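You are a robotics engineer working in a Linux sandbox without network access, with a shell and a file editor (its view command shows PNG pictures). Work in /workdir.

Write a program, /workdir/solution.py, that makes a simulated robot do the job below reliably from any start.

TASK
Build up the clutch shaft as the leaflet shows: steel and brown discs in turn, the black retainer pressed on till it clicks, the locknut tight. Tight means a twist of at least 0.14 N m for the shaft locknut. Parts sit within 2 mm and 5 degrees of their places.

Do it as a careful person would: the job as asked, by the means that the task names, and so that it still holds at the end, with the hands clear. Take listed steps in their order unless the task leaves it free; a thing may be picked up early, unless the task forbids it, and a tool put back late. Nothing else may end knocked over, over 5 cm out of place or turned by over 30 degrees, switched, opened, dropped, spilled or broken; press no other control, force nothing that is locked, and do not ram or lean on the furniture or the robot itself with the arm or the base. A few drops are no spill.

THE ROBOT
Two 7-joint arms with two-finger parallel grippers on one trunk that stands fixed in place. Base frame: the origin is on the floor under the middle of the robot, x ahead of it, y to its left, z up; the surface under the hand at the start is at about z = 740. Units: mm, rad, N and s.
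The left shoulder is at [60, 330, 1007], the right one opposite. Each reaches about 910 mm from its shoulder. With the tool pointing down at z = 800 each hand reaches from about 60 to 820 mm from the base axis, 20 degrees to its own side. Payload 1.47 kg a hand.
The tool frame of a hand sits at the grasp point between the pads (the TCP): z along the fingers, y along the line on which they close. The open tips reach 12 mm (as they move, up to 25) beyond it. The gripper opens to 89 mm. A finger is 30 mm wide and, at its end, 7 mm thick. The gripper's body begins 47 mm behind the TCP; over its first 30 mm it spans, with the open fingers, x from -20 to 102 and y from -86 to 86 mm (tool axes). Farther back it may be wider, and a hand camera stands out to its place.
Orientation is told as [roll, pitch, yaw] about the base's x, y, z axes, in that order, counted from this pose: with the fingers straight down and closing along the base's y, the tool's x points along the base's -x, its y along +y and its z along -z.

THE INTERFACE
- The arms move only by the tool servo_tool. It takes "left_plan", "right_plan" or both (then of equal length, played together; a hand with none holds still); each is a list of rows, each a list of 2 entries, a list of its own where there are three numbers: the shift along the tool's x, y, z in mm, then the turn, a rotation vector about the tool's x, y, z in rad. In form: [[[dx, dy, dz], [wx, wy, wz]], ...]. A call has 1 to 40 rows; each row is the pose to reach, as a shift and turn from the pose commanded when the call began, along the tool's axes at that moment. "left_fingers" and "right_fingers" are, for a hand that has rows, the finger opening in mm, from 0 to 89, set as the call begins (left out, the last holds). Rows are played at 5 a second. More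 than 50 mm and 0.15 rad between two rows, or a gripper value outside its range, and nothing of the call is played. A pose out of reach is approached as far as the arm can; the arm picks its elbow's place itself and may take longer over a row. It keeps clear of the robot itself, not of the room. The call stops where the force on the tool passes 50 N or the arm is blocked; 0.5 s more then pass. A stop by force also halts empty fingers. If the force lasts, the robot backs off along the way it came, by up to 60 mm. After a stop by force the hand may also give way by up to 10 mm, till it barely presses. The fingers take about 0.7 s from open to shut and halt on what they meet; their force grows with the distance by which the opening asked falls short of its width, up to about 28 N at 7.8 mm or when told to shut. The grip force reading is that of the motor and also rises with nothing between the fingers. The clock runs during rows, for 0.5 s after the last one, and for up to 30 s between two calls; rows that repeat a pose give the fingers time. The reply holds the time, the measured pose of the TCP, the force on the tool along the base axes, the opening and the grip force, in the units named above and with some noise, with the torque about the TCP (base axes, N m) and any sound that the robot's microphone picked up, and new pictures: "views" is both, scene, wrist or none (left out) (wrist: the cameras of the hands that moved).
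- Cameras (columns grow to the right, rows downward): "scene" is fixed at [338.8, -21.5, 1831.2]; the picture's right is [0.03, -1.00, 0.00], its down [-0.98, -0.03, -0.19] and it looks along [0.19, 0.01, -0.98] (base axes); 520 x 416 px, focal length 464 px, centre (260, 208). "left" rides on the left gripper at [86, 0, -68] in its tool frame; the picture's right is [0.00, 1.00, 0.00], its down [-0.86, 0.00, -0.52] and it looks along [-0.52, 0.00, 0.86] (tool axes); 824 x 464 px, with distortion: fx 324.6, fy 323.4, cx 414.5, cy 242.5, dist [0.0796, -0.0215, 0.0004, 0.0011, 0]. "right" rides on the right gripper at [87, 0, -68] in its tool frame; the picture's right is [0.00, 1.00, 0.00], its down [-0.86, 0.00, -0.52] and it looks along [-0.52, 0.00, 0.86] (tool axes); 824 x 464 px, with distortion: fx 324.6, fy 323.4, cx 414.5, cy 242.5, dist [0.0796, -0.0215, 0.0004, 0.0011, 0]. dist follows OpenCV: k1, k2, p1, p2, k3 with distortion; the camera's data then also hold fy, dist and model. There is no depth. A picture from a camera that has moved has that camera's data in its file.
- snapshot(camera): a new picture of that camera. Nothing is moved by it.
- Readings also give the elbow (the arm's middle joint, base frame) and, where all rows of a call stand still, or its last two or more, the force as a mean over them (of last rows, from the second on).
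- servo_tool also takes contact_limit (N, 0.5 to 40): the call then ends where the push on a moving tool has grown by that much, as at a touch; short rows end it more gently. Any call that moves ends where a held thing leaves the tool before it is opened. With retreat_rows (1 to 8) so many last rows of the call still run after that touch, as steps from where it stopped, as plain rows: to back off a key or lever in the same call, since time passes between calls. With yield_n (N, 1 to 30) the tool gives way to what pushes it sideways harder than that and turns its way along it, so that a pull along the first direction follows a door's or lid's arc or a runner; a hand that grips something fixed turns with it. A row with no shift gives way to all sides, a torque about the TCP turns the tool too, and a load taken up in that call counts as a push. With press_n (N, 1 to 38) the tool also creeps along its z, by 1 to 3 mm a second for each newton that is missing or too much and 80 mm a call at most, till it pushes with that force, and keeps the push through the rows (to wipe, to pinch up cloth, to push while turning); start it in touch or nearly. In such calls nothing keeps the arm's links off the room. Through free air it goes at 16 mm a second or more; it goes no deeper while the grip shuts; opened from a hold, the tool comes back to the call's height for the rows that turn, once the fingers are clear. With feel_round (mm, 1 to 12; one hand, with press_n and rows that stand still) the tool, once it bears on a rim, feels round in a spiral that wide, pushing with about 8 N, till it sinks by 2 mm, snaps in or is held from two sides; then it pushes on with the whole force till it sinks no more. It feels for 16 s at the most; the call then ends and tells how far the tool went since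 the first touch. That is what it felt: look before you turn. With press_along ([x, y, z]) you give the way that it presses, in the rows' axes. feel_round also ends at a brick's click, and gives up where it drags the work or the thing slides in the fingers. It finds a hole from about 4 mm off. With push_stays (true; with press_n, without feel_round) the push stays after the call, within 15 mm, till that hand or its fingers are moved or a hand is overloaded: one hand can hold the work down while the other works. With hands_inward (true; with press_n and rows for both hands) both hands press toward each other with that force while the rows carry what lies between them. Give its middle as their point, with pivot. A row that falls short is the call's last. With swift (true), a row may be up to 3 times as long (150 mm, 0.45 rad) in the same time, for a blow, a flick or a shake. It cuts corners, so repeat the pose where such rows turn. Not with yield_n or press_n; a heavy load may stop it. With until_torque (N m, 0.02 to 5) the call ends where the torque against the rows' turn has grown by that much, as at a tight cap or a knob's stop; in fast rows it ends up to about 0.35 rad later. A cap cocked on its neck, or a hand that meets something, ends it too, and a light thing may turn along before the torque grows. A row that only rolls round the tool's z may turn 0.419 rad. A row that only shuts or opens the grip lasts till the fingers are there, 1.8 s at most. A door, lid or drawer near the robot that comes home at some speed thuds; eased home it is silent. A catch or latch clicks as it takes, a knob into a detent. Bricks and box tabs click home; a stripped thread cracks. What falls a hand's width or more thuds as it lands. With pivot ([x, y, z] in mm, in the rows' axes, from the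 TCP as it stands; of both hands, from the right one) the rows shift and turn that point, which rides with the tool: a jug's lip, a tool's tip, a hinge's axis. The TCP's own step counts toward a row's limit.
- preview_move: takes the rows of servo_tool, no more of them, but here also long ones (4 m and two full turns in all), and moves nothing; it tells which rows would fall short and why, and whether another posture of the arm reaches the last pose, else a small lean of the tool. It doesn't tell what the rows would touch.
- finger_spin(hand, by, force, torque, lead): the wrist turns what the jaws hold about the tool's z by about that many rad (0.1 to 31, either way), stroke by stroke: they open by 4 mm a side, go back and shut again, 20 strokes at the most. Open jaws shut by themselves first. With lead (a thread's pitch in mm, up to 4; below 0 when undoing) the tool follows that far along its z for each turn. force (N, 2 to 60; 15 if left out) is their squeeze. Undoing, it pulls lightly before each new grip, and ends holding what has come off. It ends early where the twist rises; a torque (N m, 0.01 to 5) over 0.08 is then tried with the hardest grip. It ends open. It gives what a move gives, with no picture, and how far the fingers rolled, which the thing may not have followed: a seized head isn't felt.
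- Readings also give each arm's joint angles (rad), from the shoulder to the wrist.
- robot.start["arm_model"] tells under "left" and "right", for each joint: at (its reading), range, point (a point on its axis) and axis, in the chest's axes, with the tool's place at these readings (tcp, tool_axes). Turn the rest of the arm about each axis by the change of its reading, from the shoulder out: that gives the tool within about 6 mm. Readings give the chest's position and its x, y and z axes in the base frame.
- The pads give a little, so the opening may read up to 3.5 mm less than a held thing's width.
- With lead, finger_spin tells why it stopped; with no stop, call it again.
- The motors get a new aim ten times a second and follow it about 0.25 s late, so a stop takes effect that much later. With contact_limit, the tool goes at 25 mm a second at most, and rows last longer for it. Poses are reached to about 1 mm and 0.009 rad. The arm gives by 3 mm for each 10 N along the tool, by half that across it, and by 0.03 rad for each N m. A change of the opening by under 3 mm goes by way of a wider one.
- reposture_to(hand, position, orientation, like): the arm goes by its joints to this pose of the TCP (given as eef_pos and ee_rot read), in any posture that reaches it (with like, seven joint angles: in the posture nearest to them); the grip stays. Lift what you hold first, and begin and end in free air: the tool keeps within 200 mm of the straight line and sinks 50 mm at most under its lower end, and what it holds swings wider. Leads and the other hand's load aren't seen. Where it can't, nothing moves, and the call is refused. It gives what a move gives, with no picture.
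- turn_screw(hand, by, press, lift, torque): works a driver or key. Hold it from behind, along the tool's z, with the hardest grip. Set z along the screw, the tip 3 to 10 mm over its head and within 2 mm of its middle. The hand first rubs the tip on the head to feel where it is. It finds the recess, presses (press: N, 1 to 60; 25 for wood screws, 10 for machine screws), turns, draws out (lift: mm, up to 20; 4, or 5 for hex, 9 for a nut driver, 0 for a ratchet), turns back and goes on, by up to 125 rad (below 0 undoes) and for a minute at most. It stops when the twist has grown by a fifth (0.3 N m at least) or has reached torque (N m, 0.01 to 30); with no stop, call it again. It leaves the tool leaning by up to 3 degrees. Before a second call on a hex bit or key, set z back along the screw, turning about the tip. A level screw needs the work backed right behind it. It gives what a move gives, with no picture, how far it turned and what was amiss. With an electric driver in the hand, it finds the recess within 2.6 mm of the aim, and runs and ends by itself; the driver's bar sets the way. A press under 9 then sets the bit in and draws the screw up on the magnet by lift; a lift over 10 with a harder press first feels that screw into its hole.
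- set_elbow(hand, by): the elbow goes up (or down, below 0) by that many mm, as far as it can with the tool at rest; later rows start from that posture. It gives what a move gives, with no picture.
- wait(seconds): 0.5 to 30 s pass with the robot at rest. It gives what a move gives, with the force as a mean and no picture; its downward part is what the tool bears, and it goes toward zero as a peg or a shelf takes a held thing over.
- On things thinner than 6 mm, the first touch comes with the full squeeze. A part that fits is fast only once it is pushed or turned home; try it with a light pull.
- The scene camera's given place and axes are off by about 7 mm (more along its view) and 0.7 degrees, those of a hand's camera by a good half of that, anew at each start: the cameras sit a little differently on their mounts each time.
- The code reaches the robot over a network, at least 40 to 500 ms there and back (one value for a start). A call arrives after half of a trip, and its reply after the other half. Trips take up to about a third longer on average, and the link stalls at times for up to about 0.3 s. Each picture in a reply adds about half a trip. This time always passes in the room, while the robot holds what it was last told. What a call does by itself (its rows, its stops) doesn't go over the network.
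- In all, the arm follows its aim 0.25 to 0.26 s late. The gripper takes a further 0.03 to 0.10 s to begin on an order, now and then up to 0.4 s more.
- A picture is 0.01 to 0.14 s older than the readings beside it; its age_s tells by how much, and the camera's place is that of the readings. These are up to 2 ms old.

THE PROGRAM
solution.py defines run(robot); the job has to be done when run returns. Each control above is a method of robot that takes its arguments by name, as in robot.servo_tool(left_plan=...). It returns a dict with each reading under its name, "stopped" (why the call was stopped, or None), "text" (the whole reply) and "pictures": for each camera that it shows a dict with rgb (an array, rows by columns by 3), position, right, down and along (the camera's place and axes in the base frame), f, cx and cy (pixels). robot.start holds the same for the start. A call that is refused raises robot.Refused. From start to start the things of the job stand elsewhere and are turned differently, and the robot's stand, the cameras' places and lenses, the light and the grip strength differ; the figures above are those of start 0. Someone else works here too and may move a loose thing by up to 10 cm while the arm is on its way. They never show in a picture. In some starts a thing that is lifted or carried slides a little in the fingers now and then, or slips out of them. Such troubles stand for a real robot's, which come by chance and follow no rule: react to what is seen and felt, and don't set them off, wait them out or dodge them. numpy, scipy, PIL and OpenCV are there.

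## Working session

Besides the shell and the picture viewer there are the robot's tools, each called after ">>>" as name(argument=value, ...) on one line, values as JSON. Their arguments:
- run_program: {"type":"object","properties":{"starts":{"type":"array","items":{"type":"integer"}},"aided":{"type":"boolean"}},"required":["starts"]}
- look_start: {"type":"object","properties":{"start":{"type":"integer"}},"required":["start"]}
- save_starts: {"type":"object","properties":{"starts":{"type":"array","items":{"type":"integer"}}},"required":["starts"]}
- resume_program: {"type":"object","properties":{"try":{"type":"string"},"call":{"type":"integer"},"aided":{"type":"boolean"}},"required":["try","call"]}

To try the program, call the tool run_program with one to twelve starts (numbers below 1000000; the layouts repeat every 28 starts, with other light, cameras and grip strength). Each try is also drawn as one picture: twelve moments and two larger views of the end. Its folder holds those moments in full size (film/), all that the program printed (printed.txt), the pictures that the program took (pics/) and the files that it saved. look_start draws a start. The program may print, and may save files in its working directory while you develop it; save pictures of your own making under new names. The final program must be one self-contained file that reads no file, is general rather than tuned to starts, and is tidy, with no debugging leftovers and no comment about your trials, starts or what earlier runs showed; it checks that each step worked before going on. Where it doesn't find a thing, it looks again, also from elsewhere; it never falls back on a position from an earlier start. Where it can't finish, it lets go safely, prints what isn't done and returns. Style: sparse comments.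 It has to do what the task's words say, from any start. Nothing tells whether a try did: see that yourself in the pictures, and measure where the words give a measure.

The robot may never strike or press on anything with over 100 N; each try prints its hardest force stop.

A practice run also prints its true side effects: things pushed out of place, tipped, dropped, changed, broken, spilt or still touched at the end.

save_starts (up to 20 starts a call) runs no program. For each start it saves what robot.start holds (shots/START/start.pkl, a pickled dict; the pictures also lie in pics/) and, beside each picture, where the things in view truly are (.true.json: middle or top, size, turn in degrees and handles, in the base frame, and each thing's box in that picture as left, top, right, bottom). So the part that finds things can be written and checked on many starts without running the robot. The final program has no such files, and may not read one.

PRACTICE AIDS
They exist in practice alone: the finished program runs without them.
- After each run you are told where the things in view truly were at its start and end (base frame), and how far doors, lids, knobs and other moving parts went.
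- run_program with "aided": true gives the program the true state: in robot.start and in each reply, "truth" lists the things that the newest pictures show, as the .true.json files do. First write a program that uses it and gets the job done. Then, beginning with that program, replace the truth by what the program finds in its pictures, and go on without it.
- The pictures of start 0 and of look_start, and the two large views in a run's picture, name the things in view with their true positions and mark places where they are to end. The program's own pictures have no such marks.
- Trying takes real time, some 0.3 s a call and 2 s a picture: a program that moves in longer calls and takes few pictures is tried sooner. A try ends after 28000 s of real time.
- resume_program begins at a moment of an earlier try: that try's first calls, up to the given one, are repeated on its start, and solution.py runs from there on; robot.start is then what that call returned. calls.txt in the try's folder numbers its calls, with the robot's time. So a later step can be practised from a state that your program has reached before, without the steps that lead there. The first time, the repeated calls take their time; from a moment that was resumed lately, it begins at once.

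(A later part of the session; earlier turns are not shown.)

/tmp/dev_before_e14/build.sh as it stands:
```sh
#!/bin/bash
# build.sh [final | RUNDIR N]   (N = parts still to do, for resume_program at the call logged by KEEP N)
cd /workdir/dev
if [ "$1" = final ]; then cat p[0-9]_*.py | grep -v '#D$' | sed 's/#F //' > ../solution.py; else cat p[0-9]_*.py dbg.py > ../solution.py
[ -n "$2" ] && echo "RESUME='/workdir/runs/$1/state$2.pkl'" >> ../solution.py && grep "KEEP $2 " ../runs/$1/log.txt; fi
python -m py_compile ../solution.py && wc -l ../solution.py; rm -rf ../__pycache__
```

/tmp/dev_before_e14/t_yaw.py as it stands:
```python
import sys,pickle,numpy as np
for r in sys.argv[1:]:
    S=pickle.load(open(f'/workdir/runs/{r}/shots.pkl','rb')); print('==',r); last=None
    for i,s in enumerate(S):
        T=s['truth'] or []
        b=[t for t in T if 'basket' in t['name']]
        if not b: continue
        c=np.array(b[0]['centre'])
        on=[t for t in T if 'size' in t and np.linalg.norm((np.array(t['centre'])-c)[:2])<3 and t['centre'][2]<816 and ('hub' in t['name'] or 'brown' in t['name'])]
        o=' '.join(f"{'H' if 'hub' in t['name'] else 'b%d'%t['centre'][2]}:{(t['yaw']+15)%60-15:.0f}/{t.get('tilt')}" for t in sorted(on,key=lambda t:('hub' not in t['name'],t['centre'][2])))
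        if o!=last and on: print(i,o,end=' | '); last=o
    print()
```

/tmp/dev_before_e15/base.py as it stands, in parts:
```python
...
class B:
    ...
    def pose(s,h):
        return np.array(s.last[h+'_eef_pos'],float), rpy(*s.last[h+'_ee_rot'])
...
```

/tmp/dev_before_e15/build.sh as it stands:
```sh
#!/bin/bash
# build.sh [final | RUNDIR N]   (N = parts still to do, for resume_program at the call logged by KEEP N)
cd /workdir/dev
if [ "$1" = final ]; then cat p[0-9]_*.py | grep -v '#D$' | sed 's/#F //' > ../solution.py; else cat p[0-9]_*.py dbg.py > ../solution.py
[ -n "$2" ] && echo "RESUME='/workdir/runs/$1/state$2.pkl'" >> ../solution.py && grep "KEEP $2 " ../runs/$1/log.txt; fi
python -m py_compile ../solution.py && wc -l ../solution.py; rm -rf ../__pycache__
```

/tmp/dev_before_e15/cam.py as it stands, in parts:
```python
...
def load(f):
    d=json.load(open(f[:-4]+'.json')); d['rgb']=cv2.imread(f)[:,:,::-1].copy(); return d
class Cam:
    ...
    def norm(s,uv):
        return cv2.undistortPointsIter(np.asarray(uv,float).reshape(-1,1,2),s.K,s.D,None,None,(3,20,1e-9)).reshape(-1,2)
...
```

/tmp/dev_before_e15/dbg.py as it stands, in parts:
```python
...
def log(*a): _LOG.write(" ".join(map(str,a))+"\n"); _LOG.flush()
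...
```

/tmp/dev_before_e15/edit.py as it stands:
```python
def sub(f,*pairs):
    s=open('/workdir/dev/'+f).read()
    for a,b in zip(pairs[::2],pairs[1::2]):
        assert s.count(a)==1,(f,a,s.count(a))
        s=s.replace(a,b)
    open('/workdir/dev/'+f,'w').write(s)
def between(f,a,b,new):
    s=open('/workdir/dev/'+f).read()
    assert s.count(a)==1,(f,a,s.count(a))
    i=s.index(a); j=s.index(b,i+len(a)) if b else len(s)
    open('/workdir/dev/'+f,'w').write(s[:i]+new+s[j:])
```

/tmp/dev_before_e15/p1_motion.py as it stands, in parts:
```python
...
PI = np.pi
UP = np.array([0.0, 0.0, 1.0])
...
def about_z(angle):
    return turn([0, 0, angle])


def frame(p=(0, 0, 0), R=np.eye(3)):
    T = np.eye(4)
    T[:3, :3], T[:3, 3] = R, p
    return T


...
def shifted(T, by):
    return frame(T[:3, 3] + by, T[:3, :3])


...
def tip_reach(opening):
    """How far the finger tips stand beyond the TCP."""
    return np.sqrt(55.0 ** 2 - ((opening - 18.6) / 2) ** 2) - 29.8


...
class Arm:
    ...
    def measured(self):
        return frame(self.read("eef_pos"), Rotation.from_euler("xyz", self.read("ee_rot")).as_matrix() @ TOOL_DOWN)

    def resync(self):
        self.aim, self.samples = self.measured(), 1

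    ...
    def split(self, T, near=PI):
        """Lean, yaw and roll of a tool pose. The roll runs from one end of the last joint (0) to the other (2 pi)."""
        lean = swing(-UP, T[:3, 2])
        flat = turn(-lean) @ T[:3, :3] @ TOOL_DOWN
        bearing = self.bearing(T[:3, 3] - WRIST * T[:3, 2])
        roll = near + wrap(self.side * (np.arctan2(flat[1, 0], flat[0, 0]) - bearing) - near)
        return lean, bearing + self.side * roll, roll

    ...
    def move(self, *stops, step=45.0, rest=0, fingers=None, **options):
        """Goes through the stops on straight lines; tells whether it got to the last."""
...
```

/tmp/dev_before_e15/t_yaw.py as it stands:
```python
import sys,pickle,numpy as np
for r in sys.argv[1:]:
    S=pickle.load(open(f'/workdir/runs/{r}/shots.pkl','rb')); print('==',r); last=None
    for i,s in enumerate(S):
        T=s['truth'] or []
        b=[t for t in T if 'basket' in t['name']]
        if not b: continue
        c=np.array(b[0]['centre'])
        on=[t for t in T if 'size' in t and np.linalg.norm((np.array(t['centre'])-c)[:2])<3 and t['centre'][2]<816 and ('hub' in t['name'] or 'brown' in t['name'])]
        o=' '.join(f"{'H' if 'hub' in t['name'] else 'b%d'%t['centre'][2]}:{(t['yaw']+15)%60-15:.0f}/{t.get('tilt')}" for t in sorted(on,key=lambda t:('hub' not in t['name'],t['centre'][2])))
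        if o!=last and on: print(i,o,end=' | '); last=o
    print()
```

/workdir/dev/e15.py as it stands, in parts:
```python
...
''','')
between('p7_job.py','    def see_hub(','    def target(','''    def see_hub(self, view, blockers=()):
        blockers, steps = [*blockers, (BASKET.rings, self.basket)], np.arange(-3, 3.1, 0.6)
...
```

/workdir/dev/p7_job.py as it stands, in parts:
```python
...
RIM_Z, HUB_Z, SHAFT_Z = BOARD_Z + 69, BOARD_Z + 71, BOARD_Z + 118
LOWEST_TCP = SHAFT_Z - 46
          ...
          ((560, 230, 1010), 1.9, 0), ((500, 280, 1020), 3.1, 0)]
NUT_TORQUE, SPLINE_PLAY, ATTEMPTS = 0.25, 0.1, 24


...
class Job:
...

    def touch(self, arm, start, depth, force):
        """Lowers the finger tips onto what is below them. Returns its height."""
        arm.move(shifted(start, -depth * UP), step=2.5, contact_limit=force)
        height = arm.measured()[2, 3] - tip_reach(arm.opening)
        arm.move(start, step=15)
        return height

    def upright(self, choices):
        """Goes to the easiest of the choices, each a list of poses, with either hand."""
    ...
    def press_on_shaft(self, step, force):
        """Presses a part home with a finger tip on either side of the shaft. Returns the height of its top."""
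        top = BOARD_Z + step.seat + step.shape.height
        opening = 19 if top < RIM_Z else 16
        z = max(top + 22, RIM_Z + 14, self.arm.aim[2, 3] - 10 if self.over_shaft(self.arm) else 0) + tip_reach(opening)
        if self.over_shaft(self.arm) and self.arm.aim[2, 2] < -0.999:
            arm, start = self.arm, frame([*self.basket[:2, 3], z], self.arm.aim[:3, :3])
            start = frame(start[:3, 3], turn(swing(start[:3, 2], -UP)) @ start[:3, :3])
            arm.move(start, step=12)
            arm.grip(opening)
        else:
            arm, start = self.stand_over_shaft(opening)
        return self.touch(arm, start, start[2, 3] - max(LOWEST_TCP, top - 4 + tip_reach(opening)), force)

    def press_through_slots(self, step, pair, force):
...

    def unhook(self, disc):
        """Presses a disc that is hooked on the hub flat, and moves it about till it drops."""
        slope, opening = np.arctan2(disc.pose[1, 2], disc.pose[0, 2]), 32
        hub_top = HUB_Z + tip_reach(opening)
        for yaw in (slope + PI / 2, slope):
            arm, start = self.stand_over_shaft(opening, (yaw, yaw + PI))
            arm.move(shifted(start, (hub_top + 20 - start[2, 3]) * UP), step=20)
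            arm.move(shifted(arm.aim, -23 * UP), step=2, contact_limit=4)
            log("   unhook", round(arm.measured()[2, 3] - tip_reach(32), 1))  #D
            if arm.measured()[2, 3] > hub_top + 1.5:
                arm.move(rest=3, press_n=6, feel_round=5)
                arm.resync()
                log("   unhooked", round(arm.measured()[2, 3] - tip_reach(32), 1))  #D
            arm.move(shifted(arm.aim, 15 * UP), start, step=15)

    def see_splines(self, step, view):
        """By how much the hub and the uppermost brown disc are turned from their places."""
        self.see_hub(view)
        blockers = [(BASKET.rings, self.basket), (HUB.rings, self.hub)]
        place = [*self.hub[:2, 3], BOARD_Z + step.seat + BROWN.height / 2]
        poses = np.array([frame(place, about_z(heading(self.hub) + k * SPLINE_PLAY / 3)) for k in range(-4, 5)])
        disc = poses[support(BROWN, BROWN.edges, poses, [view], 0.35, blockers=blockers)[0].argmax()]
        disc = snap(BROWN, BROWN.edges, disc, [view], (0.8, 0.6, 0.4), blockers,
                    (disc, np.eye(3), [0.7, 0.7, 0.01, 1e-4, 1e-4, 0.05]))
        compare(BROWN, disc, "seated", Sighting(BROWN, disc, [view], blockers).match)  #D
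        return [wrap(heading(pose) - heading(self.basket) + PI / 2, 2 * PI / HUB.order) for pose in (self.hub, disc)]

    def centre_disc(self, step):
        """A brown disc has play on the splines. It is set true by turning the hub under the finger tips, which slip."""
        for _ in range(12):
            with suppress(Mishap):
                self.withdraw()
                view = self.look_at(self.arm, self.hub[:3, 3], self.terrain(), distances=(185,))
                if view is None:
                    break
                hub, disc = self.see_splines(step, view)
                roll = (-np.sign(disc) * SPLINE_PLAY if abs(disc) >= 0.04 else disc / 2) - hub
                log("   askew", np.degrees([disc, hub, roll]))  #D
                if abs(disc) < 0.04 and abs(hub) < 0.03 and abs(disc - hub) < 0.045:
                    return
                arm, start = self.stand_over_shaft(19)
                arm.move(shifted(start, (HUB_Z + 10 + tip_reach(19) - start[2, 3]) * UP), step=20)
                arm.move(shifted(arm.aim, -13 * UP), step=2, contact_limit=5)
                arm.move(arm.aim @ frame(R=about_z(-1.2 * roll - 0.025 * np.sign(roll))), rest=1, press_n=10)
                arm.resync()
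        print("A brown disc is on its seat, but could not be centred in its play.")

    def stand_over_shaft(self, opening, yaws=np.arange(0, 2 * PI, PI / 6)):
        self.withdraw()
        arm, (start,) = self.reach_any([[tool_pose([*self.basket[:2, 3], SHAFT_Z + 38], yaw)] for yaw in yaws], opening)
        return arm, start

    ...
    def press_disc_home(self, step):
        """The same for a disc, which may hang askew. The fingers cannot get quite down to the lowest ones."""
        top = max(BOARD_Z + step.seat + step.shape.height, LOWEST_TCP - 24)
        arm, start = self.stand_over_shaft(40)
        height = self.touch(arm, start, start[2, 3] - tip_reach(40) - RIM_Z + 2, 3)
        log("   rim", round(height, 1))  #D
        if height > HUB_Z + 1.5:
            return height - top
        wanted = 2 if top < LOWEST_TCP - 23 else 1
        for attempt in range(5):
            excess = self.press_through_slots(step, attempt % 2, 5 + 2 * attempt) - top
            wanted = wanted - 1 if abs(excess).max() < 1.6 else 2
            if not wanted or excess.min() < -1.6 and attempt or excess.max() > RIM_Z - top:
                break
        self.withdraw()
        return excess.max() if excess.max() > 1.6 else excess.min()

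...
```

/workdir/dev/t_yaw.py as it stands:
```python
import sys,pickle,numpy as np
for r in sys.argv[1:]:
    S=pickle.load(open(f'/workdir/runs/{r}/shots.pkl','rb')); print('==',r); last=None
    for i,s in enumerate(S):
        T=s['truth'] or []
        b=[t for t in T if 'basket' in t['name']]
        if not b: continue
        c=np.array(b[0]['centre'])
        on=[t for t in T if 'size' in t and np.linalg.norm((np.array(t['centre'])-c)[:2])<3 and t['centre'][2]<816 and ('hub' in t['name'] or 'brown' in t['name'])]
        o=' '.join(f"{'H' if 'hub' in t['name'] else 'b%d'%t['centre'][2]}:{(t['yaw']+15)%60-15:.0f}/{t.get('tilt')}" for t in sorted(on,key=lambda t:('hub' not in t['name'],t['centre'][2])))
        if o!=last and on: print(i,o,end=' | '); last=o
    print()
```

```bash
cd /workdir; python - <<'E'
import pickle,numpy as np
S=pickle.load(open('/workdir/runs/036_start60/shots.pkl','rb'))
for i in range(len(S)):
    r=[(t['name'].split()[-2][:5],[int(x) for x in t['centre']],t.get('yaw'),t.get('tilt')) for t in S[i]['truth'] or [] if 'size' in t and np.linalg.norm((np.array(t['centre'])-[555,-120,0])[:2])<20 and any(k in t['name'] for k in ('hub','disc','piston'))]
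    if i>26: print(i,S[i]['n'],r)
E
awk '/DROP bad \(0, 0, 8/,/STEP steel disc 1/' runs/036_start60/log.txt | cut -c1-200; tail -22 runs/036_start60/log.txt | cut -c1-200
```

```text
27 243 [('clutc', [556, -120, 793], -112.0, 0), ('splin', [555, -120, 809], 30.0, 0), ('steel', [557, -119, 883], -90.0, 1), ('steel', [556, -119, 794], -90.0, 0), ('sinte', [556, -119, 797], -90.0, 0), ('steel', [555, -120, 800], -90.0, 0), ('sinte', [555, -120, 803], -92.0, 0)]
28 247 [('clutc', [556, -120, 793], -112.0, 0), ('splin', [555, -120, 809], 30.0, 0), ('steel', [558, -120, 826], -90.0, 1), ('steel', [556, -119, 794], -90.0, 0), ('sinte', [556, -119, 797], -90.0, 0), ('steel', [555, -120, 800], -90.0, 0), ('sinte', [555, -120, 803], -92.0, 0)]
29 254 [('clutc', [556, -120, 793], -112.0, 0), ('splin', [555, -120, 809], 30.0, 0), ('steel', [556, -120, 826], -82.0, 1), ('steel', [556, -119, 794], -90.0, 0), ('sinte', [556, -119, 797], -90.0, 0), ('steel', [555, -120, 800], -90.0, 0), ('sinte', [555, -120, 803], -92.0, 0)]
30 257 [('clutc', [556, -120, 793], -112.0, 0), ('splin', [555, -120, 809], 30.0, 0), ('steel', [556, -120, 826], -82.0, 1), ('steel', [556, -119, 794], -90.0, 0), ('sinte', [556, -119, 797], -90.0, 0), ('steel', [555, -120, 800], -90.0, 0), ('sinte', [555, -120, 803], -92.0, 0)]
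31 281 [('clutc', [556, -120, 793], -112.0, 0), ('splin', [556, -120, 809], 30.0, 0), ('steel', [556, -119, 806], -91.0, 0), ('steel', [556, -119, 794], -90.0, 0), ('sinte', [556, -119, 797], -90.0, 0), ('steel', [555, -120, 800], -90.0, 0), ('sinte', [556, -119, 803], -91.0, 0)]
32 284 [('clutc', [556, -120, 793], -112.0, 0), ('splin', [556, -120, 809], 30.0, 0), ('steel', [556, -119, 806], -91.0, 0), ('steel', [556, -119, 794], -90.0, 0), ('sinte', [556, -119, 797], -90.0, 0), ('steel', [555, -120, 800], -90.0, 0), ('sinte', [556, -119, 803], -91.0, 0)]
33 287 [('clutc', [556, -120, 793], -112.0, 0), ('splin', [556, -120, 809], 30.0, 0), ('steel', [556, -119, 806], -91.0, 0), ('steel', [556, -119, 794], -90.0, 0), ('sinte', [556, -119, 797], -90.0, 0), ('steel', [555, -120, 800], -90.0, 0), ('sinte', [556, -119, 803], -91.0, 0)]
34 290 [('clutc', [556, -120, 793], -112.0, 0), ('splin', [556, -120, 809], 30.0, 0), ('steel', [556, -119, 806], -91.0, 0), ('steel', [556, -119, 794], -90.0, 0), ('sinte', [556, -119, 797], -90.0, 0), ('steel', [555, -120, 800], -90.0, 0), ('sinte', [556, -119, 803], -91.0, 0)]
35 293 [('clutc', [556, -120, 793], -112.0, 0), ('splin', [556, -120, 809], 30.0, 0), ('steel', [556, -119, 806], -91.0, 0), ('steel', [556, -119, 794], -90.0, 0), ('sinte', [556, -119, 797], -90.0, 0), ('steel', [555, -120, 800], -90.0, 0), ('sinte', [556, -119, 803], -91.0, 0)]
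36 296 [('clutc', [556, -120, 793], -112.0, 0), ('splin', [556, -120, 809], 30.0, 0), ('steel', [556, -119, 806], -91.0, 0), ('steel', [556, -119, 794], -90.0, 0), ('sinte', [556, -119, 797], -90.0, 0), ('steel', [555, -120, 800], -90.0, 0), ('sinte', [556, -119, 803], -91.0, 0)]
37 299 [('clutc', [556, -120, 793], -112.0, 0), ('splin', [556, -120, 809], 30.0, 0), ('steel', [556, -119, 806], -91.0, 0), ('steel', [556, -119, 794], -90.0, 0), ('sinte', [556, -119, 797], -90.0, 0), ('steel', [555, -120, 800], -90.0, 0), ('sinte', [556, -119, 803], -91.0, 0)]
38 302 [('clutc', [556, -120, 793], -112.0, 0), ('splin', [556, -120, 809], 30.0, 0), ('steel', [556, -119, 806], -91.0, 0), ('steel', [556, -119, 794], -90.0, 0), ('sinte', [556, -119, 797], -90.0, 0), ('steel', [555, -120, 800], -90.0, 0), ('sinte', [556, -119, 803], -91.0, 0)]
39 305 [('clutc', [556, -120, 793], -112.0, 0), ('splin', [556, -120, 809], 30.0, 0), ('steel', [556, -119, 806], -91.0, 0), ('steel', [556, -119, 794], -90.0, 0), ('sinte', [556, -119, 797], -90.0, 0), ('steel', [555, -120, 800], -90.0, 0), ('sinte', [556, -119, 803], -91.0, 0)]
40 308 [('clutc', [556, -120, 793], -112.0, 0), ('splin', [556, -120, 809], 30.0, 0), ('steel', [556, -119, 806], -91.0, 0), ('steel', [556, -119, 794], -90.0, 0), ('sinte', [556, -119, 797], -90.0, 0), ('steel', [555, -120, 800], -90.0, 0), ('sinte', [556, -119, 803], -91.0, 0)]
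41 311 [('clutc', [556, -120, 793], -112.0, 0), ('splin', [556, -120, 809], 30.0, 0), ('steel', [556, -119, 806], -91.0, 0), ('steel', [556, -119, 794], -90.0, 0), ('sinte', [556, -119, 797], -90.0, 0), ('steel', [555, -120, 800], -90.0, 0), ('sinte', [556, -119, 803], -91.0, 0)]
42 315 [('clutc', [556, -120, 793], -112.0, 0), ('splin', [556, -120, 809], 30.0, 0), ('steel', [556, -119, 806], -91.0, 0), ('steel', [556, -119, 794], -90.0, 0), ('sinte', [556, -119, 797], -90.0, 0), ('steel', [555, -120, 800], -90.0, 0), ('sinte', [556, -119, 803], -91.0, 0)]
43 318 [('clutc', [556, -120, 793], -112.0, 0), ('splin', [556, -120, 809], 30.0, 0), ('steel', [556, -119, 806], -91.0, 0), ('steel', [556, -119, 794], -90.0, 0), ('sinte', [556, -119, 797], -90.0, 0), ('steel', [555, -120, 800], -90.0, 0), ('sinte', [556, -119, 803], -91.0, 0)]
DROP bad (0, 0, 8)
      #259 756s r servo [553.4, -119.7, 840.1] [-0.019, 0.087, -3.004] F [-0.6, 0.0, -0.8] w 75.4 0.0 q [ 0.34  0.33  0.07 -0.04  0.29] 
      #260 757s r servo [553.4, -119.7, 840.1] [-0.019, 0.087, -3.004] F [0.5, -0.6, -0.3] w 75.4 0.0 q [ 0.34  0.33  0.07 -0.04  0.29] 
      #261 759s r servo [553.1, -120.3, 909.4] [-0.019, 0.087, -3.004] F [0.1, 0.6, 0.2] w 75.4 0.1 q [ 0.33  0.21  0.07 -0.03  0.28] 
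      #263 761s r servo [556.6, -119.3, 908.5] [0.003, -0.003, -2.622] F [1.0, -0.3, 0.0] w 39.9 0.0 q [ 0.3   0.29  0.12 -0.04 -0.09] 
      #264 766s r servo [556.4, -119.6, 848.0] [0.003, -0.004, -2.623] F [-0.4, -0.1, 0.7] w 39.9 0.0 q [ 0.3   0.37  0.11 -0.06 -0.07] stopped in row 26 (right hand): touch
      #265 768s r servo [556.3, -119.7, 907.3] [0.003, -0.004, -2.623] F [0.1, -0.1, 0.6] w 39.9 0.2 q [ 0.29  0.29  0.12 -0.04 -0.09] 
   rim 823.8
      #267 770s r servo [517.8, -140.0, 908.5] [0.003, 0.0, 3.138] F [0.0, 0.0, 0.5] w 30.2 0.0 q [ 0.33  0.15  0.07 -0.02  0.41] 
      #268 771s r servo [518.3, -140.1, 859.1] [0.003, -0.002, 3.14] F [0.0, 0.4, 0.0] w 30.2 0.0 q [ 0.33  0.23  0.07 -0.02  0.41] 
      #269 773s r servo [517.9, -138.6, 847.8] [0.003, -0.002, 3.14] F [-0.3, 0.1, 0.2] w 30.2 0.0 q [ 0.33  0.25  0.07 -0.03  0.42] stopped in row 8 (right hand): touch
      #270 775s r servo [517.5, -139.1, 908.8] [0.003, 0.0, 3.14] F [-0.7, -0.7, -0.2] w 30.2 0.0 q [ 0.33  0.15  0.07 -0.02  0.41] 
      #271 777s r servo [594.5, -139.2, 860.1] [0.003, -0.002, 3.14] F [0.5, 0.3, 0.3] w 30.2 0.1 q [ 0.3   0.44  0.05 -0.03  0.37] 
      #272 779s r servo [594.6, -139.3, 839.2] [0.003, -0.002, 3.14] F [0.6, -1.4, 0.0] w 30.2 0.0 q [ 0.3   0.47  0.05 -0.03  0.37] 
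      #273 781s r servo [594.2, -142.8, 838.2] [0.002, 0.0, 3.14] F [-0.3, 1.2, -0.7] w 30.2 1.3 q [ 0.29  0.46  0.05 -0.03  0.36] stopped in row 8 (right hand): touch
      #274 782s r servo [594.8, -142.5, 839.4] [0.003, 0.0, 3.14] F [0.0, 0.3, 0.3] w 30.2 0.1 q [ 0.29  0.47  0.05 -0.03  0.36] 
      #275 783s r servo [594.0, -141.3, 838.3] [0.003, -0.002, 3.14] F [-0.4, 0.1, 0.4] w 30.2 0.1 q [ 0.3   0.47  0.05 -0.03  0.36] 
      #276 784s r servo [594.1, -141.4, 838.4] [0.003, 0.0, 3.14] F [0.7, -1.0, 0.0] w 30.2 0.0 q [ 0.3   0.47  0.05 -0.03  0.36] 
      #277 786s r servo [595.1, -141.7, 832.1] [0.002, -0.002, 3.14] F [0.2, -0.1, 1.1] w 30.2 0.0 q [ 0.29  0.48  0.05 -0.03  0.36] stopped in row 6 (right hand): touch
      #278 788s r servo [594.0, -141.7, 908.3] [0.003, -0.002, 3.14] F [0.8, -0.3, 0.0] w 30.2 0.1 q [ 0.29  0.37  0.05 -0.03  0.36] 
   heights [15.71  0.01]
MISHAP the steel disc is not on its seat
STEP steel disc 1
      #322 875s r servo [556.1, -120.2, 907.9] [0.0, 0.0, 2.093] F [0.2, -0.7, 0.0] w 39.6 0.0 q [ 0.36  0.28  0.04 -0.01  1.46] 
   rim 820.8
      #324 878s r servo [518.3, -139.1, 908.7] [0.002, 0.004, -3.14] F [-0.3, 0.2, -0.5] w 29.7 0.1 q [ 0.26  0.15  0.14 -0.03  0.41] 
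      #325 879s r servo [517.6, -138.2, 859.8] [0.002, 0.004, -3.142] F [0.7, 0.3, 0.8] w 29.7 0.1 q [ 0.27  0.22  0.14 -0.04  0.43] 
      #326 881s r servo [517.1, -139.3, 838.5] [0.002, 0.004, -3.142] F [0.0, -0.2, 0.3] w 29.7 0.1 q [ 0.27  0.26  0.13 -0.05  0.43] 
      #327 884s r servo [517.5, -142.6, 838.5] [0.002, 0.004, -3.142] F [-0.1, 0.4, 0.1] w 29.7 0.6 q [ 0.26  0.26  0.13 -0.05  0.43] stopped in row 9 (right hand): touch
      #328 885s r servo [517.5, -142.6, 838.5] [0.002, 0.004, -3.142] F [1.0, 0.9, 0.4] w 29.7 0.7 q [ 0.26  0.26  0.13 -0.05  0.43] 
      #329 886s r servo [517.6, -141.6, 838.4] [0.002, 0.004, -3.142] F [0.3, -0.3, 0.5] w 29.7 0.0 q [ 0.26  0.26  0.13 -0.05  0.43] 
      #330 888s r servo [518.1, -141.6, 832.1] [0.002, 0.004, -3.142] F [-0.7, 0.2, 1.6] w 29.3 0.0 q [ 0.26  0.27  0.13 -0.06  0.43] stopped in row 6 (right hand): touch
      #331 890s r servo [517.3, -141.8, 907.4] [0.0, -0.002, -3.142] F [-0.1, -0.7, -0.6] w 29.8 0.1 q [ 0.26  0.15  0.14 -0.02  0.41] 
      #332 891s r servo [595.0, -139.9, 859.9] [0.002, -0.002, -3.142] F [0.6, 0.5, 0.8] w 29.8 0.0 q [ 0.24  0.44  0.11 -0.06  0.38] 
      #333 894s r servo [595.3, -139.1, 838.5] [0.0, -0.002, -3.142] F [0.5, 0.3, 0.2] w 29.8 0.1 q [ 0.25  0.47  0.11 -0.07  0.39] 
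      #334 896s r servo [594.8, -142.6, 838.5] [0.0, -0.002, 3.141] F [0.2, 1.8, 1.2] w 29.8 0.3 q [ 0.24  0.47  0.11 -0.06  0.38] stopped in row 8 (right hand): touch
      #335 897s r servo [595.9, -142.2, 838.3] [0.002, -0.002, 3.141] F [0.1, 0.3, -1.0] w 29.8 0.1 q [ 0.24  0.47  0.11 -0.07  0.38] 
      #336 898s r servo [594.2, -142.0, 838.6] [0.0, -0.002, -3.141] F [0.1, 0.1, 0.8] w 29.8 0.0 q [ 0.24  0.47  0.11 -0.07  0.38] 
      #337 899s r servo [594.3, -142.1, 838.5] [0.0, -0.002, -3.141] F [-0.7, -0.5, 0.6] w 29.8 0.0 q [ 0.24  0.47  0.11 -0.07  0.38] 
      #338 900s r servo [595.2, -141.2, 838.2] [0.0, -0.002, -3.141] F [-0.5, -0.8, 0.0] w 29.8 0.1 q [ 0.24  0.47  0.11 -0.07  0.38] 
      #339 901s r servo [594.2, -142.2, 838.5] [0.0, -0.002, 3.141] F [-0.2, 0.0, 0.3] w 29.8 0.1 q [ 0.24  0.47  0.11 -0.07  0.38] 
      #340 902s r servo [595.2, -141.4, 838.5] [0.0, -0.002, -3.142] F [-0.7, -0.4, -0.1] w 29.8 0.1 q [ 0.24  0.47  0.11 -0.07  0.38] 
      #341 904s r servo [595.0, -141.6, 832.0] [0.0, -0.002, -3.142] F [0.2, 0.2, 1.3] w 29.1 0.0 q [ 0.24  0.48  0.11 -0.07  0.38] stopped in row 6 (right hand): touch
      #342 906s r servo [594.5, -141.5, 908.0] [0.0, -0.002, -3.142] F [-0.4, 0.6, -0.2] w 29.8 0.2 q [ 0.24  0.38  0.12 -0.05  0.37] 
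   heights [-0.04 -0.15]
```

View /workdir/runs/036_start60/film.png

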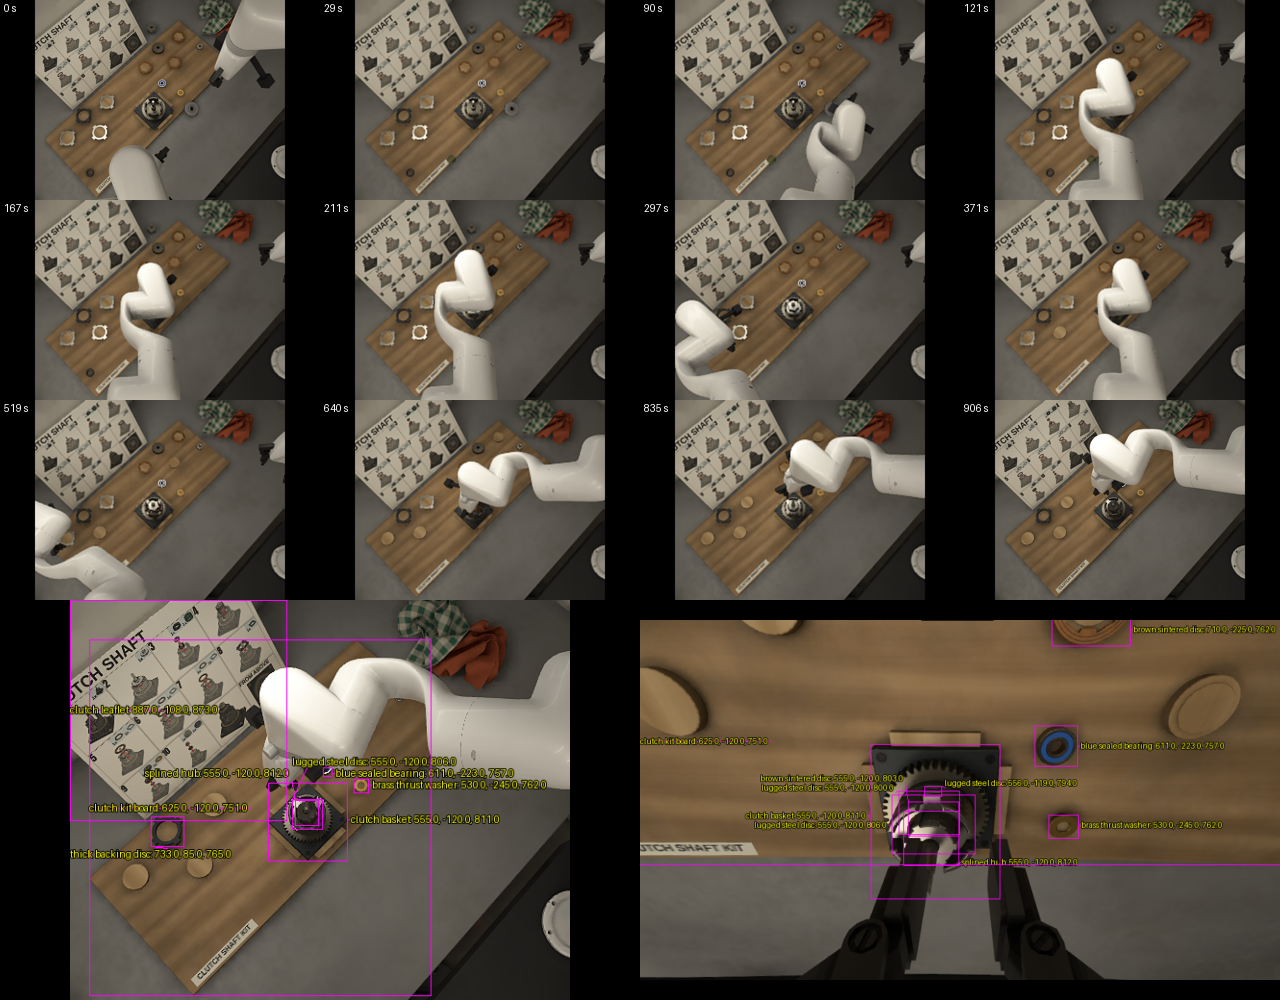

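```bash
cd /workdir/dev; cat > e16.py <<'E'
from edit import *
between('p7_job.py','    def unhook(','    def see_splines(','''    def press_on_hub(self, opening, force, yaws=ANY_YAW):
        """Leaves the finger tips on the hub, or on whatever lies on it. Returns by how much they are above its top."""
        arm, start = self.stand_over_shaft(opening, yaws)
        top = HUB_Z + tip_reach(opening)
        arm.move(shifted(start, (top + 20 - start[2, 3]) * UP), step=20)
        arm.move(shifted(arm.aim, -23 * UP), step=2, contact_limit=force)
        log("   on hub", round(arm.measured()[2, 3] - top, 1))  #D
        return arm.measured()[2, 3] - top

    def unhook(self, disc):
        """Presses a disc that is hooked on the hub flat, and moves it about till it drops."""
        slope = np.arctan2(disc.pose[1, 2], disc.pose[0, 2])
        for yaw in (slope + PI / 2, slope):
            if self.press_on_hub(32, 4, (yaw, yaw + PI)) > 1.5:
                self.arm.move(rest=3, press_n=6, feel_round=5)
                self.arm.resync()
                log("   unhooked", round(self.arm.measured()[2, 3] - tip_reach(32), 1))  #D

''')
sub('p7_job.py','''                arm, start = self.stand_over_shaft(19)
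                arm.move(shifted(start, (HUB_Z + 10 + tip_reach(19) - start[2, 3]) * UP), step=20)
                arm.move(shifted(arm.aim, -13 * UP), step=2, contact_limit=5)
                arm.move(arm.aim @ frame(R=about_z(-1.2 * roll - 0.025 * np.sign(roll))), rest=1, press_n=10)
                arm.resync()
''','''                self.press_on_hub(19, 5)
                self.arm.move(self.arm.aim @ frame(R=about_z(-1.2 * roll - 0.025 * np.sign(roll))), rest=1, press_n=10)
                self.arm.resync()
''','''    def stand_over_shaft(self, opening, yaws=np.arange(0, 2 * PI, PI / 6)):''','''    def stand_over_shaft(self, opening, yaws=ANY_YAW):''',
'''        arm, start = self.stand_over_shaft(40)
        height = self.touch(arm, start, start[2, 3] - tip_reach(40) - RIM_Z + 2, 3)
        log("   rim", round(height, 1))  #D
        if height > HUB_Z + 1.5:
            return height - top
''','''        above = self.press_on_hub(32, 3)
        if above > 1.5:
            return HUB_Z + above - top
''','''NUT_TORQUE, SPLINE_PLAY, ATTEMPTS = 0.25, 0.1, 24
''','''ANY_YAW = np.arange(0, 2 * PI, PI / 6)
NUT_TORQUE, SPLINE_PLAY, ATTEMPTS = 0.25, 0.1, 24
''')
sub('p7_job.py','''    def touch(self, arm, start, depth, force):
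        """Lowers the finger tips onto what is below them. Returns its height."""
        arm.move(shifted(start, -depth * UP), step=2.5, contact_limit=force)
        height = arm.measured()[2, 3] - tip_reach(arm.opening)
        arm.move(start, step=15)
        return height

''','','''        return self.touch(arm, start, start[2, 3] - max(LOWEST_TCP, top - 4 + tip_reach(opening)), force)
''','''        arm.move(frame([*start[:2, 3], max(LOWEST_TCP, top - 4 + tip_reach(opening))], start[:3, :3]), step=2.5, contact_limit=force)
        height = arm.measured()[2, 3] - tip_reach(arm.opening)
        arm.move(start, step=15)
        return height
''')
E
python e16.py; grep -n "self.touch\|\.touch(" p7_job.py; ./build.sh
```

```text
2080 ../solution.py
```

>>> run_program(starts=[88,62,77,76], aided=true)

```text
start 88: the program ran to its end; ended at 1332 s after 794 calls; force stops 0; side effects: none; picture: runs/037_start88/film.png
truly, at the start (base frame, mm): clutch piston middle [455.0, -228.0, 758.0], turned 180.0 degrees; green return spring middle [481.0, 72.0, 759.0], turned -43.0 degrees; splined hub middle [822.0, -376.0, 754.0], turned 69.0 degrees; lugged steel disc middle [710.0, -15.0, 762.0], turned -90.0 degrees; brown sintered disc middle [710.0, -225.0, 762.0], turned -90.0 degrees; lugged steel disc middle [640.0, 85.0, 762.0], turned -90.0 degrees; brown sintered disc middle [640.0, -325.0, 762.0], turned -90.0 degrees; lugged steel disc middle [710.0, 185.0, 762.0], turned -90.0 degrees; brown sintered disc middle [710.0, -425.0, 762.0], turned -90.0 degrees; thick backing disc middle [733.0, 85.0, 765.0], turned -90.0 degrees; brass thrust washer middle [530.0, -245.0, 762.0], turned -90.0 degrees; clutch pinion middle [733.0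, -325.0, 760.0], turned -90.0 degrees; blue sealed bearing middle [611.0, -223.0, 757.0], turned 35.0 degrees; black spring retainer middle [556.0, 209.0, 756.0], turned 154.0 degrees; shaft locknut middle [613.0, -454.0, 759.0], turned 102.0 degrees; clutch basket middle [555.0, -120.0, 811.0], turned -90.0 degrees
truly, at the end (base frame, mm): splined hub middle [556.0, -120.0, 809.0], turned 30.0 degrees; lugged steel disc middle [556.0, -120.0, 806.0], turned -90.0 degrees; brown sintered disc middle [556.0, -120.0, 809.0], turned -92.0 degrees; lugged steel disc middle [556.0, -120.0, 794.0], turned -90.0 degrees; lugged steel disc middle [556.0, -120.0, 800.0], turned -90.0 degrees; thick backing disc middle [556.0, -120.0, 814.0], turned -90.0 degrees; brass thrust washer middle [555.0, -119.0, 825.0], turned -83.0 degrees; clutch pinion middle [556.0, -120.0, 834.0], turned -90.0 degrees; blue sealed bearing middle [555.0, -120.0, 847.0], turned 34.0 degrees; shaft locknut middle [555.0, -120.0, 860.0], turned 89.0 degrees; orange cloth middle [561.0, -648.0, 758.0], its own corners [[546.0, -665.0, 741.0], [500.0, -589.0, 741.0], [581.0, -558.0, 741.0], [600.0, -723.0, 741.0]], 26% lying open
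The clutch shaft is built up and the locknut is tight.

start 62: the program ran to its end; ended at 1663 s after 890 calls; force stops 0; side effects: none; picture: runs/037_start62/film.png
truly, at the start (base frame, mm): clutch piston middle [739.0, 333.0, 751.0], turned -94.0 degrees; green return spring middle [502.0, -119.0, 747.0], turned 30.0 degrees; splined hub middle [685.0, -360.0, 766.0], turned 176.0 degrees; lugged steel disc middle [760.0, 35.0, 762.0], turned -90.0 degrees; brown sintered disc middle [760.0, -175.0, 762.0], turned -90.0 degrees; lugged steel disc middle [690.0, 135.0, 762.0], turned -90.0 degrees; brown sintered disc middle [690.0, -275.0, 762.0], turned -90.0 degrees; lugged steel disc middle [760.0, 235.0, 762.0], turned -90.0 degrees; brown sintered disc middle [760.0, -375.0, 762.0], turned -90.0 degrees; thick backing disc middle [783.0, 135.0, 765.0], turned -90.0 degrees; brass thrust washer middle [580.0, -195.0, 762.0], turned -90.0 degrees; clutch pinion middle [636.0, -204.0, 760.0], turned 91.0 degrees; blue sealed bearing middle [648.0, -410.0, 757.0], turned -87.0 degrees; black spring retainer middle [430.0, 94.0, 744.0], turned 44.0 degrees; shaft locknut middle [498.0, -311.0, 747.0], turned -172.0 degrees; clutch basket middle [605.0, -70.0, 811.0], turned -90.0 degrees
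truly, at the end (base frame, mm): splined hub middle [605.0, -69.0, 809.0], turned 148.0 degrees; lugged steel disc middle [605.0, -69.0, 806.0], turned -91.0 degrees; lugged steel disc middle [605.0, -69.0, 794.0], turned -90.0 degrees; lugged steel disc middle [605.0, -69.0, 800.0], turned -91.0 degrees; thick backing disc middle [606.0, -69.0, 814.0], turned -90.0 degrees; clutch pinion middle [605.0, -69.0, 834.0], turned 105.0 degrees; blue sealed bearing middle [605.0, -69.0, 847.0], turned -57.0 degrees; shaft locknut middle [605.0, -69.0, 860.0], turned -150.0 degrees; teal t-shirt middle [423.0, 652.0, 794.0], its own corners (two of the hem, then the upper outer ends) [[483.0, 659.0, 746.0], [472.0, 685.0, 745.0], [504.0, 653.0, 758.0], [461.0, 748.0, 783.0]], the middle of its top edge [403.0, 702.0, 848.0], 10% lying open; grey laundry tote middle [530.0, 640.0, 782.0], turned 180.0 degrees; orange cloth middle [611.0, -598.0, 758.0], its own corners [[595.0, -616.0, 741.0], [550.0, -539.0, 741.0], [630.0, -508.0, 741.0], [650.0, -673.0, 741.0]], 26% lying open; red t-shirt middle [640.0, 631.0, 796.0], its own corners (two of the hem, then the upper outer ends) [[701.0, 568.0, 745.0], [694.0, 615.0, 746.0], [643.0, 750.0, 745.0], [736.0, 631.0, 745.0]], the middle of its top edge [634.0, 698.0, 817.0], 12% lying open
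The clutch shaft is built up and the locknut is tight.

start 77: the program ran to its end; ended at 1432 s after 887 calls; force stops 0; side effects: none; picture: runs/037_start77/film.png
truly, at the start (base frame, mm): clutch piston middle [600.0, 423.0, 763.0], turned 166.0 degrees; green return spring middle [508.0, 330.0, 754.0], turned 99.0 degrees; splined hub middle [658.0, 176.0, 766.0], turned -27.0 degrees; lugged steel disc middle [760.0, 185.0, 762.0], turned -90.0 degrees; brown sintered disc middle [760.0, -25.0, 762.0], turned -90.0 degrees; lugged steel disc middle [690.0, 285.0, 762.0], turned -90.0 degrees; brown sintered disc middle [690.0, -125.0, 762.0], turned -90.0 degrees; lugged steel disc middle [760.0, 385.0, 762.0], turned -90.0 degrees; brown sintered disc middle [760.0, -225.0, 762.0], turned -90.0 degrees; thick backing disc middle [783.0, 285.0, 765.0], turned -90.0 degrees; brass thrust washer middle [580.0, -45.0, 762.0], turned -90.0 degrees; clutch pinion middle [656.0, -230.0, 760.0], turned -79.0 degrees; blue sealed bearing middle [530.0, -265.0, 757.0], turned 171.0 degrees; black spring retainer middle [688.0, 406.0, 756.0], turned 179.0 degrees; shaft locknut middle [516.0, -205.0, 754.0], turned 36.0 degrees; clutch basket middle [605.0, 80.0, 811.0], turned -90.0 degrees
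truly, at the end (base frame, mm): splined hub middle [606.0, 80.0, 809.0], turned -27.0 degrees; lugged steel disc middle [606.0, 80.0, 806.0], turned -90.0 degrees; lugged steel disc middle [605.0, 80.0, 794.0], turned -90.0 degrees; lugged steel disc middle [606.0, 80.0, 800.0], turned -90.0 degrees; thick backing disc middle [606.0, 80.0, 814.0], turned -90.0 degrees; clutch pinion middle [605.0, 80.0, 834.0], turned -66.0 degrees; blue sealed bearing middle [605.0, 80.0, 847.0], turned -157.0 degrees; shaft locknut middle [605.0, 80.0, 860.0], turned 31.0 degrees; orange cloth middle [611.0, -448.0, 758.0], its own corners [[595.0, -466.0, 741.0], [550.0, -389.0, 741.0], [630.0, -358.0, 741.0], [650.0, -523.0, 741.0]], 26% lying open; teal t-shirt middle [423.0, 802.0, 794.0], its own corners (two of the hem, then the upper outer ends) [[483.0, 809.0, 746.0], [472.0, 835.0, 745.0], [504.0, 803.0, 758.0], [461.0, 898.0, 783.0]], the middle of its top edge [403.0, 852.0, 848.0], 10% lying open
Trying again: the hub is not where it was.
Trying again: the steel disc slipped from the fingers.
Trying again: the backing disc slipped from the fingers.
The clutch shaft is built up and the locknut is tight.

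start 76: the program ran to its end; ended at 1699 s after 962 calls; force stops 0; side effects: none; picture: runs/037_start76/film.png
truly, at the start (base frame, mm): clutch piston middle [455.0, -147.0, 758.0], turned 93.0 degrees; green return spring middle [742.0, 259.0, 754.0], turned -160.0 degrees; splined hub middle [506.0, -4.0, 766.0], turned 24.0 degrees; lugged steel disc middle [710.0, -15.0, 762.0], turned -90.0 degrees; brown sintered disc middle [710.0, -225.0, 762.0], turned -90.0 degrees; lugged steel disc middle [640.0, 85.0, 762.0], turned -90.0 degrees; brown sintered disc middle [640.0, -325.0, 762.0], turned -90.0 degrees; lugged steel disc middle [710.0, 185.0, 762.0], turned -90.0 degrees; brown sintered disc middle [710.0, -425.0, 762.0], turned -90.0 degrees; thick backing disc middle [733.0, 85.0, 765.0], turned -90.0 degrees; brass thrust washer middle [530.0, -245.0, 762.0], turned -90.0 degrees; clutch pinion middle [733.0, -325.0, 760.0], turned -90.0 degrees; blue sealed bearing middle [780.0, -404.0, 755.0], turned 60.0 degrees; black spring retainer middle [629.0, 255.0, 753.0], turned -79.0 degrees; shaft locknut middle [552.0, -346.0, 759.0], turned 5.0 degrees; clutch basket middle [555.0, -120.0, 811.0], turned -90.0 degrees
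truly, at the end (base frame, mm): splined hub middle [555.0, -119.0, 809.0], turned 29.0 degrees; lugged steel disc middle [555.0, -119.0, 806.0], turned -90.0 degrees; lugged steel disc middle [555.0, -119.0, 794.0], turned -90.0 degrees; lugged steel disc middle [555.0, -119.0, 800.0], turned -90.0 degrees; thick backing disc middle [555.0, -118.0, 814.0], turned -91.0 degrees; clutch pinion middle [555.0, -118.0, 834.0], turned -90.0 degrees; blue sealed bearing middle [555.0, -119.0, 847.0], turned 98.0 degrees; shaft locknut middle [554.0, -119.0, 860.0], turned 31.0 degrees; grey laundry tote middle [480.0, 590.0, 782.0], turned -180.0 degrees; red t-shirt middle [590.0, 581.0, 796.0], its own corners (two of the hem, then the upper outer ends) [[651.0, 518.0, 745.0], [644.0, 566.0, 746.0], [593.0, 700.0, 745.0], [685.0, 581.0, 745.0]], the middle of its top edge [584.0, 649.0, 817.0], 12% lying open; orange cloth middle [561.0, -648.0, 758.0], its own corners [[546.0, -665.0, 741.0], [500.0, -589.0, 741.0], [581.0, -558.0, 741.0], [600.0, -723.0, 741.0]], 26% lying open
Trying again: the steel disc slipped from the fingers.
Trying again: the steel disc slipped from the fingers.
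The clutch shaft is built up and the locknut is tight.
```

```bash
cd /workdir; cat dev/dig.sh; for r in 88 62 77 76; do echo == $r; grep -E "MISHAP|on hub|heights|askew|unhook|no route|REFUSED|drag" runs/037_start$r/log.txt | tr -s ' ' | tr '\n' ';' | cut -c1-1300; echo; done; cd dev; python t_yaw.py 037_start88 037_start62 037_start77 037_start76
```

```text
#!/bin/bash
# dig.sh RUN... : digest of logs
for r in "$@"; do echo "== $r"; grep -E "STEP|MISHAP|foot|heights|top |rim |askew|DROP|  shaft|  close|  plan|unhook|no route|Traceback|REFUSED" /workdir/runs/$r/log.txt | tr '\n' ';' | sed 's/STEP/\n/g; s/  */ /g; s/\[ /[/g; s/ \]/]/g; s/misfit /m/g; s/heights/h/g; s/ disc//g' | cut -c1-${W:-330}; echo; tail -n 2 /workdir/runs/$r/printed.txt | cut -c1-200; done
== 88
 on hub 0.4; heights [4.08 3.4 ]; heights [2.8 3.91]; on hub 0.5; heights [0.78 1.38]; heights [0.98 1.48]; askew [ 4.5 -1.69 -4.04]; on hub 0.6; askew [ 2.69 -5.25 -0.48]; on hub 0.4; askew [ 1.37 -5.04 5.72]; on hub 0.6; askew [ 1.16 -0.34 0.91]; on hub 0.1; heights [-0.3 -0.41]; on hub 0.3; heights [0. 0.]; askew [-4.27 -2.37 8.1 ]; on hub 0.4; askew [-3.21 3.44 2.28]; on hub 0.7; askew [-1.64 4.67 -5.49]; on hub 0.5; askew [-0.37 -3.42 3.23]; on hub 0.5; askew [-1.28 -0.25 -0.4 ]; on hub 0.1; heights [0.08 0.04]; on hub 0.5; heights [0.18 0.28]; askew [-1.75 -0.29 -0.58]; on hub 0.3; heights [-0.1 -0. ];

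== 62
 on hub 0.3; heights [4.68 3.88]; heights [4.28 3.98]; on hub 0.1; heights [0.98 1.88]; heights [1.48 1.78]; askew [-8.85 0.06 5.67]; on hub 0.4; askew [-9.29 -0.14 5.87]; on hub 0.5; askew [ 13.58 6.24 -11.97]; on hub 0.5; askew [ -3.03 -10.13 15.86]; on hub 0.4; askew [-1.55 6.35 -7.12]; on hub 0.5; askew [ 1.28 -2.84 3.48]; on hub 0.4; askew [-5.4 0.97 4.76]; on hub 0.5; askew [-2.17 3.26 -4.34]; on hub 0.6; askew [-1.98 -0.89 -0.1 ]; on hub 0.2; heights [-0.24 -0.12]; on hub 0.2; heights [-0.13 -0.04]; askew [-0.31 -0.22 0.06]; on hub 0.4; heights [-0.19 -0.19]; on hub 0.3; heights [0.39 0.19]; askew [-2.73 0.34 5.39]; on hub 0.4; askew [-1.98 4.13 -5.12]; on hub 0.3; askew [-1.81 -1.26 0.36]; on hub 0.2; heights [0.32 0.02];

== 77
MISHAP the hub is not where it was;MISHAP the steel disc slipped from the fingers; on hub 0.4; heights [4.08 3.98]; heights [4.28 4.08]; on hub 0.3; heights [0.78 1.38]; heights [0.68 1.08]; askew [-5.05 -3.53 9.26]; on hub 0.4; askew [ 1.72 7.69 -6.83]; on hub 0.4; askew [ 1.72 2.4 -1.53]; on hub 0.4; askew [ 1.2 -1.05 1.65]; on hub 0.4; heights [-0.02 -0.42]; on hub 0.2; heights [-0.23 -0.03]; askew [ 0.41 0.68 -0.47]; on hub 0.4; heights [-0.2 -0.11]; on hub 0.5; heights [0.19 0.2 ]; askew [ 0.78 1.16 -0.77];MISHAP the backing disc slipped from the fingers; on hub 0.3; heights [-0.02 0.18];

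== 76
 on hub 0.0; heights [4.01 4.19]; heights [3.7 4.18]; on hub 0.4; heights [1.43 1.23]; heights [0.13 1.23]; askew [-8.18 0.08 5.65]; on hub 0.6; askew [-4.34 1.46 4.27]; on hub 0.5; askew [-1.17 5.16 -5.75]; on hub 0.3; askew [-0.53 -0.69 0.43]; on hub 0.1; heights [-0.02 0.06]; on hub 0.5; heights [-0.1 -0.21]; askew [-0.26 0.43 -0.56];MISHAP the steel disc slipped from the fingers;MISHAP the steel disc slipped from the fingers; on hub 0.4; heights [-0.11 -0.01]; on hub 0.0; heights [-0.29 0.01]; askew [-3.11 0.79 4.94]; on hub 0.4; askew [-1.19 5.52 -6.11]; on hub 0.6; askew [-0.98 -3. 2.5 ]; on hub 0.5; askew [-1.18 -0.19 -0.4 ]; on hub 0.3; heights [ 0.18 -0.3 ];

== 037_start88
39 H:29/0 | 44 H:30/0 | 49 H:30/0 b797:29/0 | 50 H:25/0 b797:29/0 | 51 H:24/0 b797:29/0 | 52 H:29/0 b797:29/0 | 62 H:29/0 b797:30/0 | 65 H:29/0 b797:30/0 b803:25/0 | 66 H:34/0 b797:30/0 b803:27/0 | 67 H:36/0 b797:30/0 b803:29/0 | 68 H:28/0 b797:30/0 b803:29/0 | 69 H:31/0 b797:30/0 b803:29/0 | 82 H:30/0 b797:30/0 b803:30/0 b809:28/0 | 
== 037_start62
35 H:29/0 | 43 H:29/0 b797:27/0 | 44 H:31/0 b797:27/0 | 45 H:35/0 b797:29/0 | 46 H:21/0 b797:28/0 | 47 H:35/0 b797:29/0 | 48 H:26/0 b797:29/0 | 49 H:29/0 b797:29/0 | 50 H:34/0 b797:29/0 | 51 H:30/0 b797:29/0 | 67 H:29/0 b797:29/0 | 68 H:29/0 b797:29/0 b803:29/0 | 82 H:29/0 b797:29/0 b803:29/0 b809:27/0 | 83 H:35/0 b797:29/0 b803:29/0 b809:28/0 | 84 H:29/0 b797:29/0 b803:29/0 b809:28/0 | 93 H:28/0 b797:29/0 b803:29/0 b809:28/0 | 
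== 037_start77
47 H:28/0 | 69 H:29/0 b797:26/0 | 70 H:40/0 b797:33/0 | 71 H:34/0 b797:33/0 | 72 H:31/0 b797:33/0 | 85 H:31/0 b797:33/0 b803:31/0 | 95 H:31/0 b797:33/0 b803:30/0 | 99 H:31/0 b797:33/0 b803:30/0 b809:30/0 | 125 H:33/0 b797:33/0 b803:30/0 b809:30/0 | 
== 037_start76
43 H:29/0 | 52 H:29/0 b797:23/0 | 53 H:33/0 b797:26/0 | 54 H:36/0 b797:29/0 | 55 H:30/0 b797:29/0 | 64 H:31/0 b797:30/0 | 65 H:31/2 b797:30/0 | 66 H:31/0 b797:30/0 | 67 H:30/0 b797:30/0 b803:30/0 | 97 H:30/0 b797:30/0 b803:30/0 b809:27/0 | 98 H:36/0 b797:31/0 b803:30/0 b809:29/0 | 99 H:28/0 b797:31/0 b803:30/0 b809:29/0 | 100 H:30/0 b797:31/0 b803:30/0 b809:29/0 | 106 H:30/0 b797:30/0 b803:30/0 b809:29/0 | 
```

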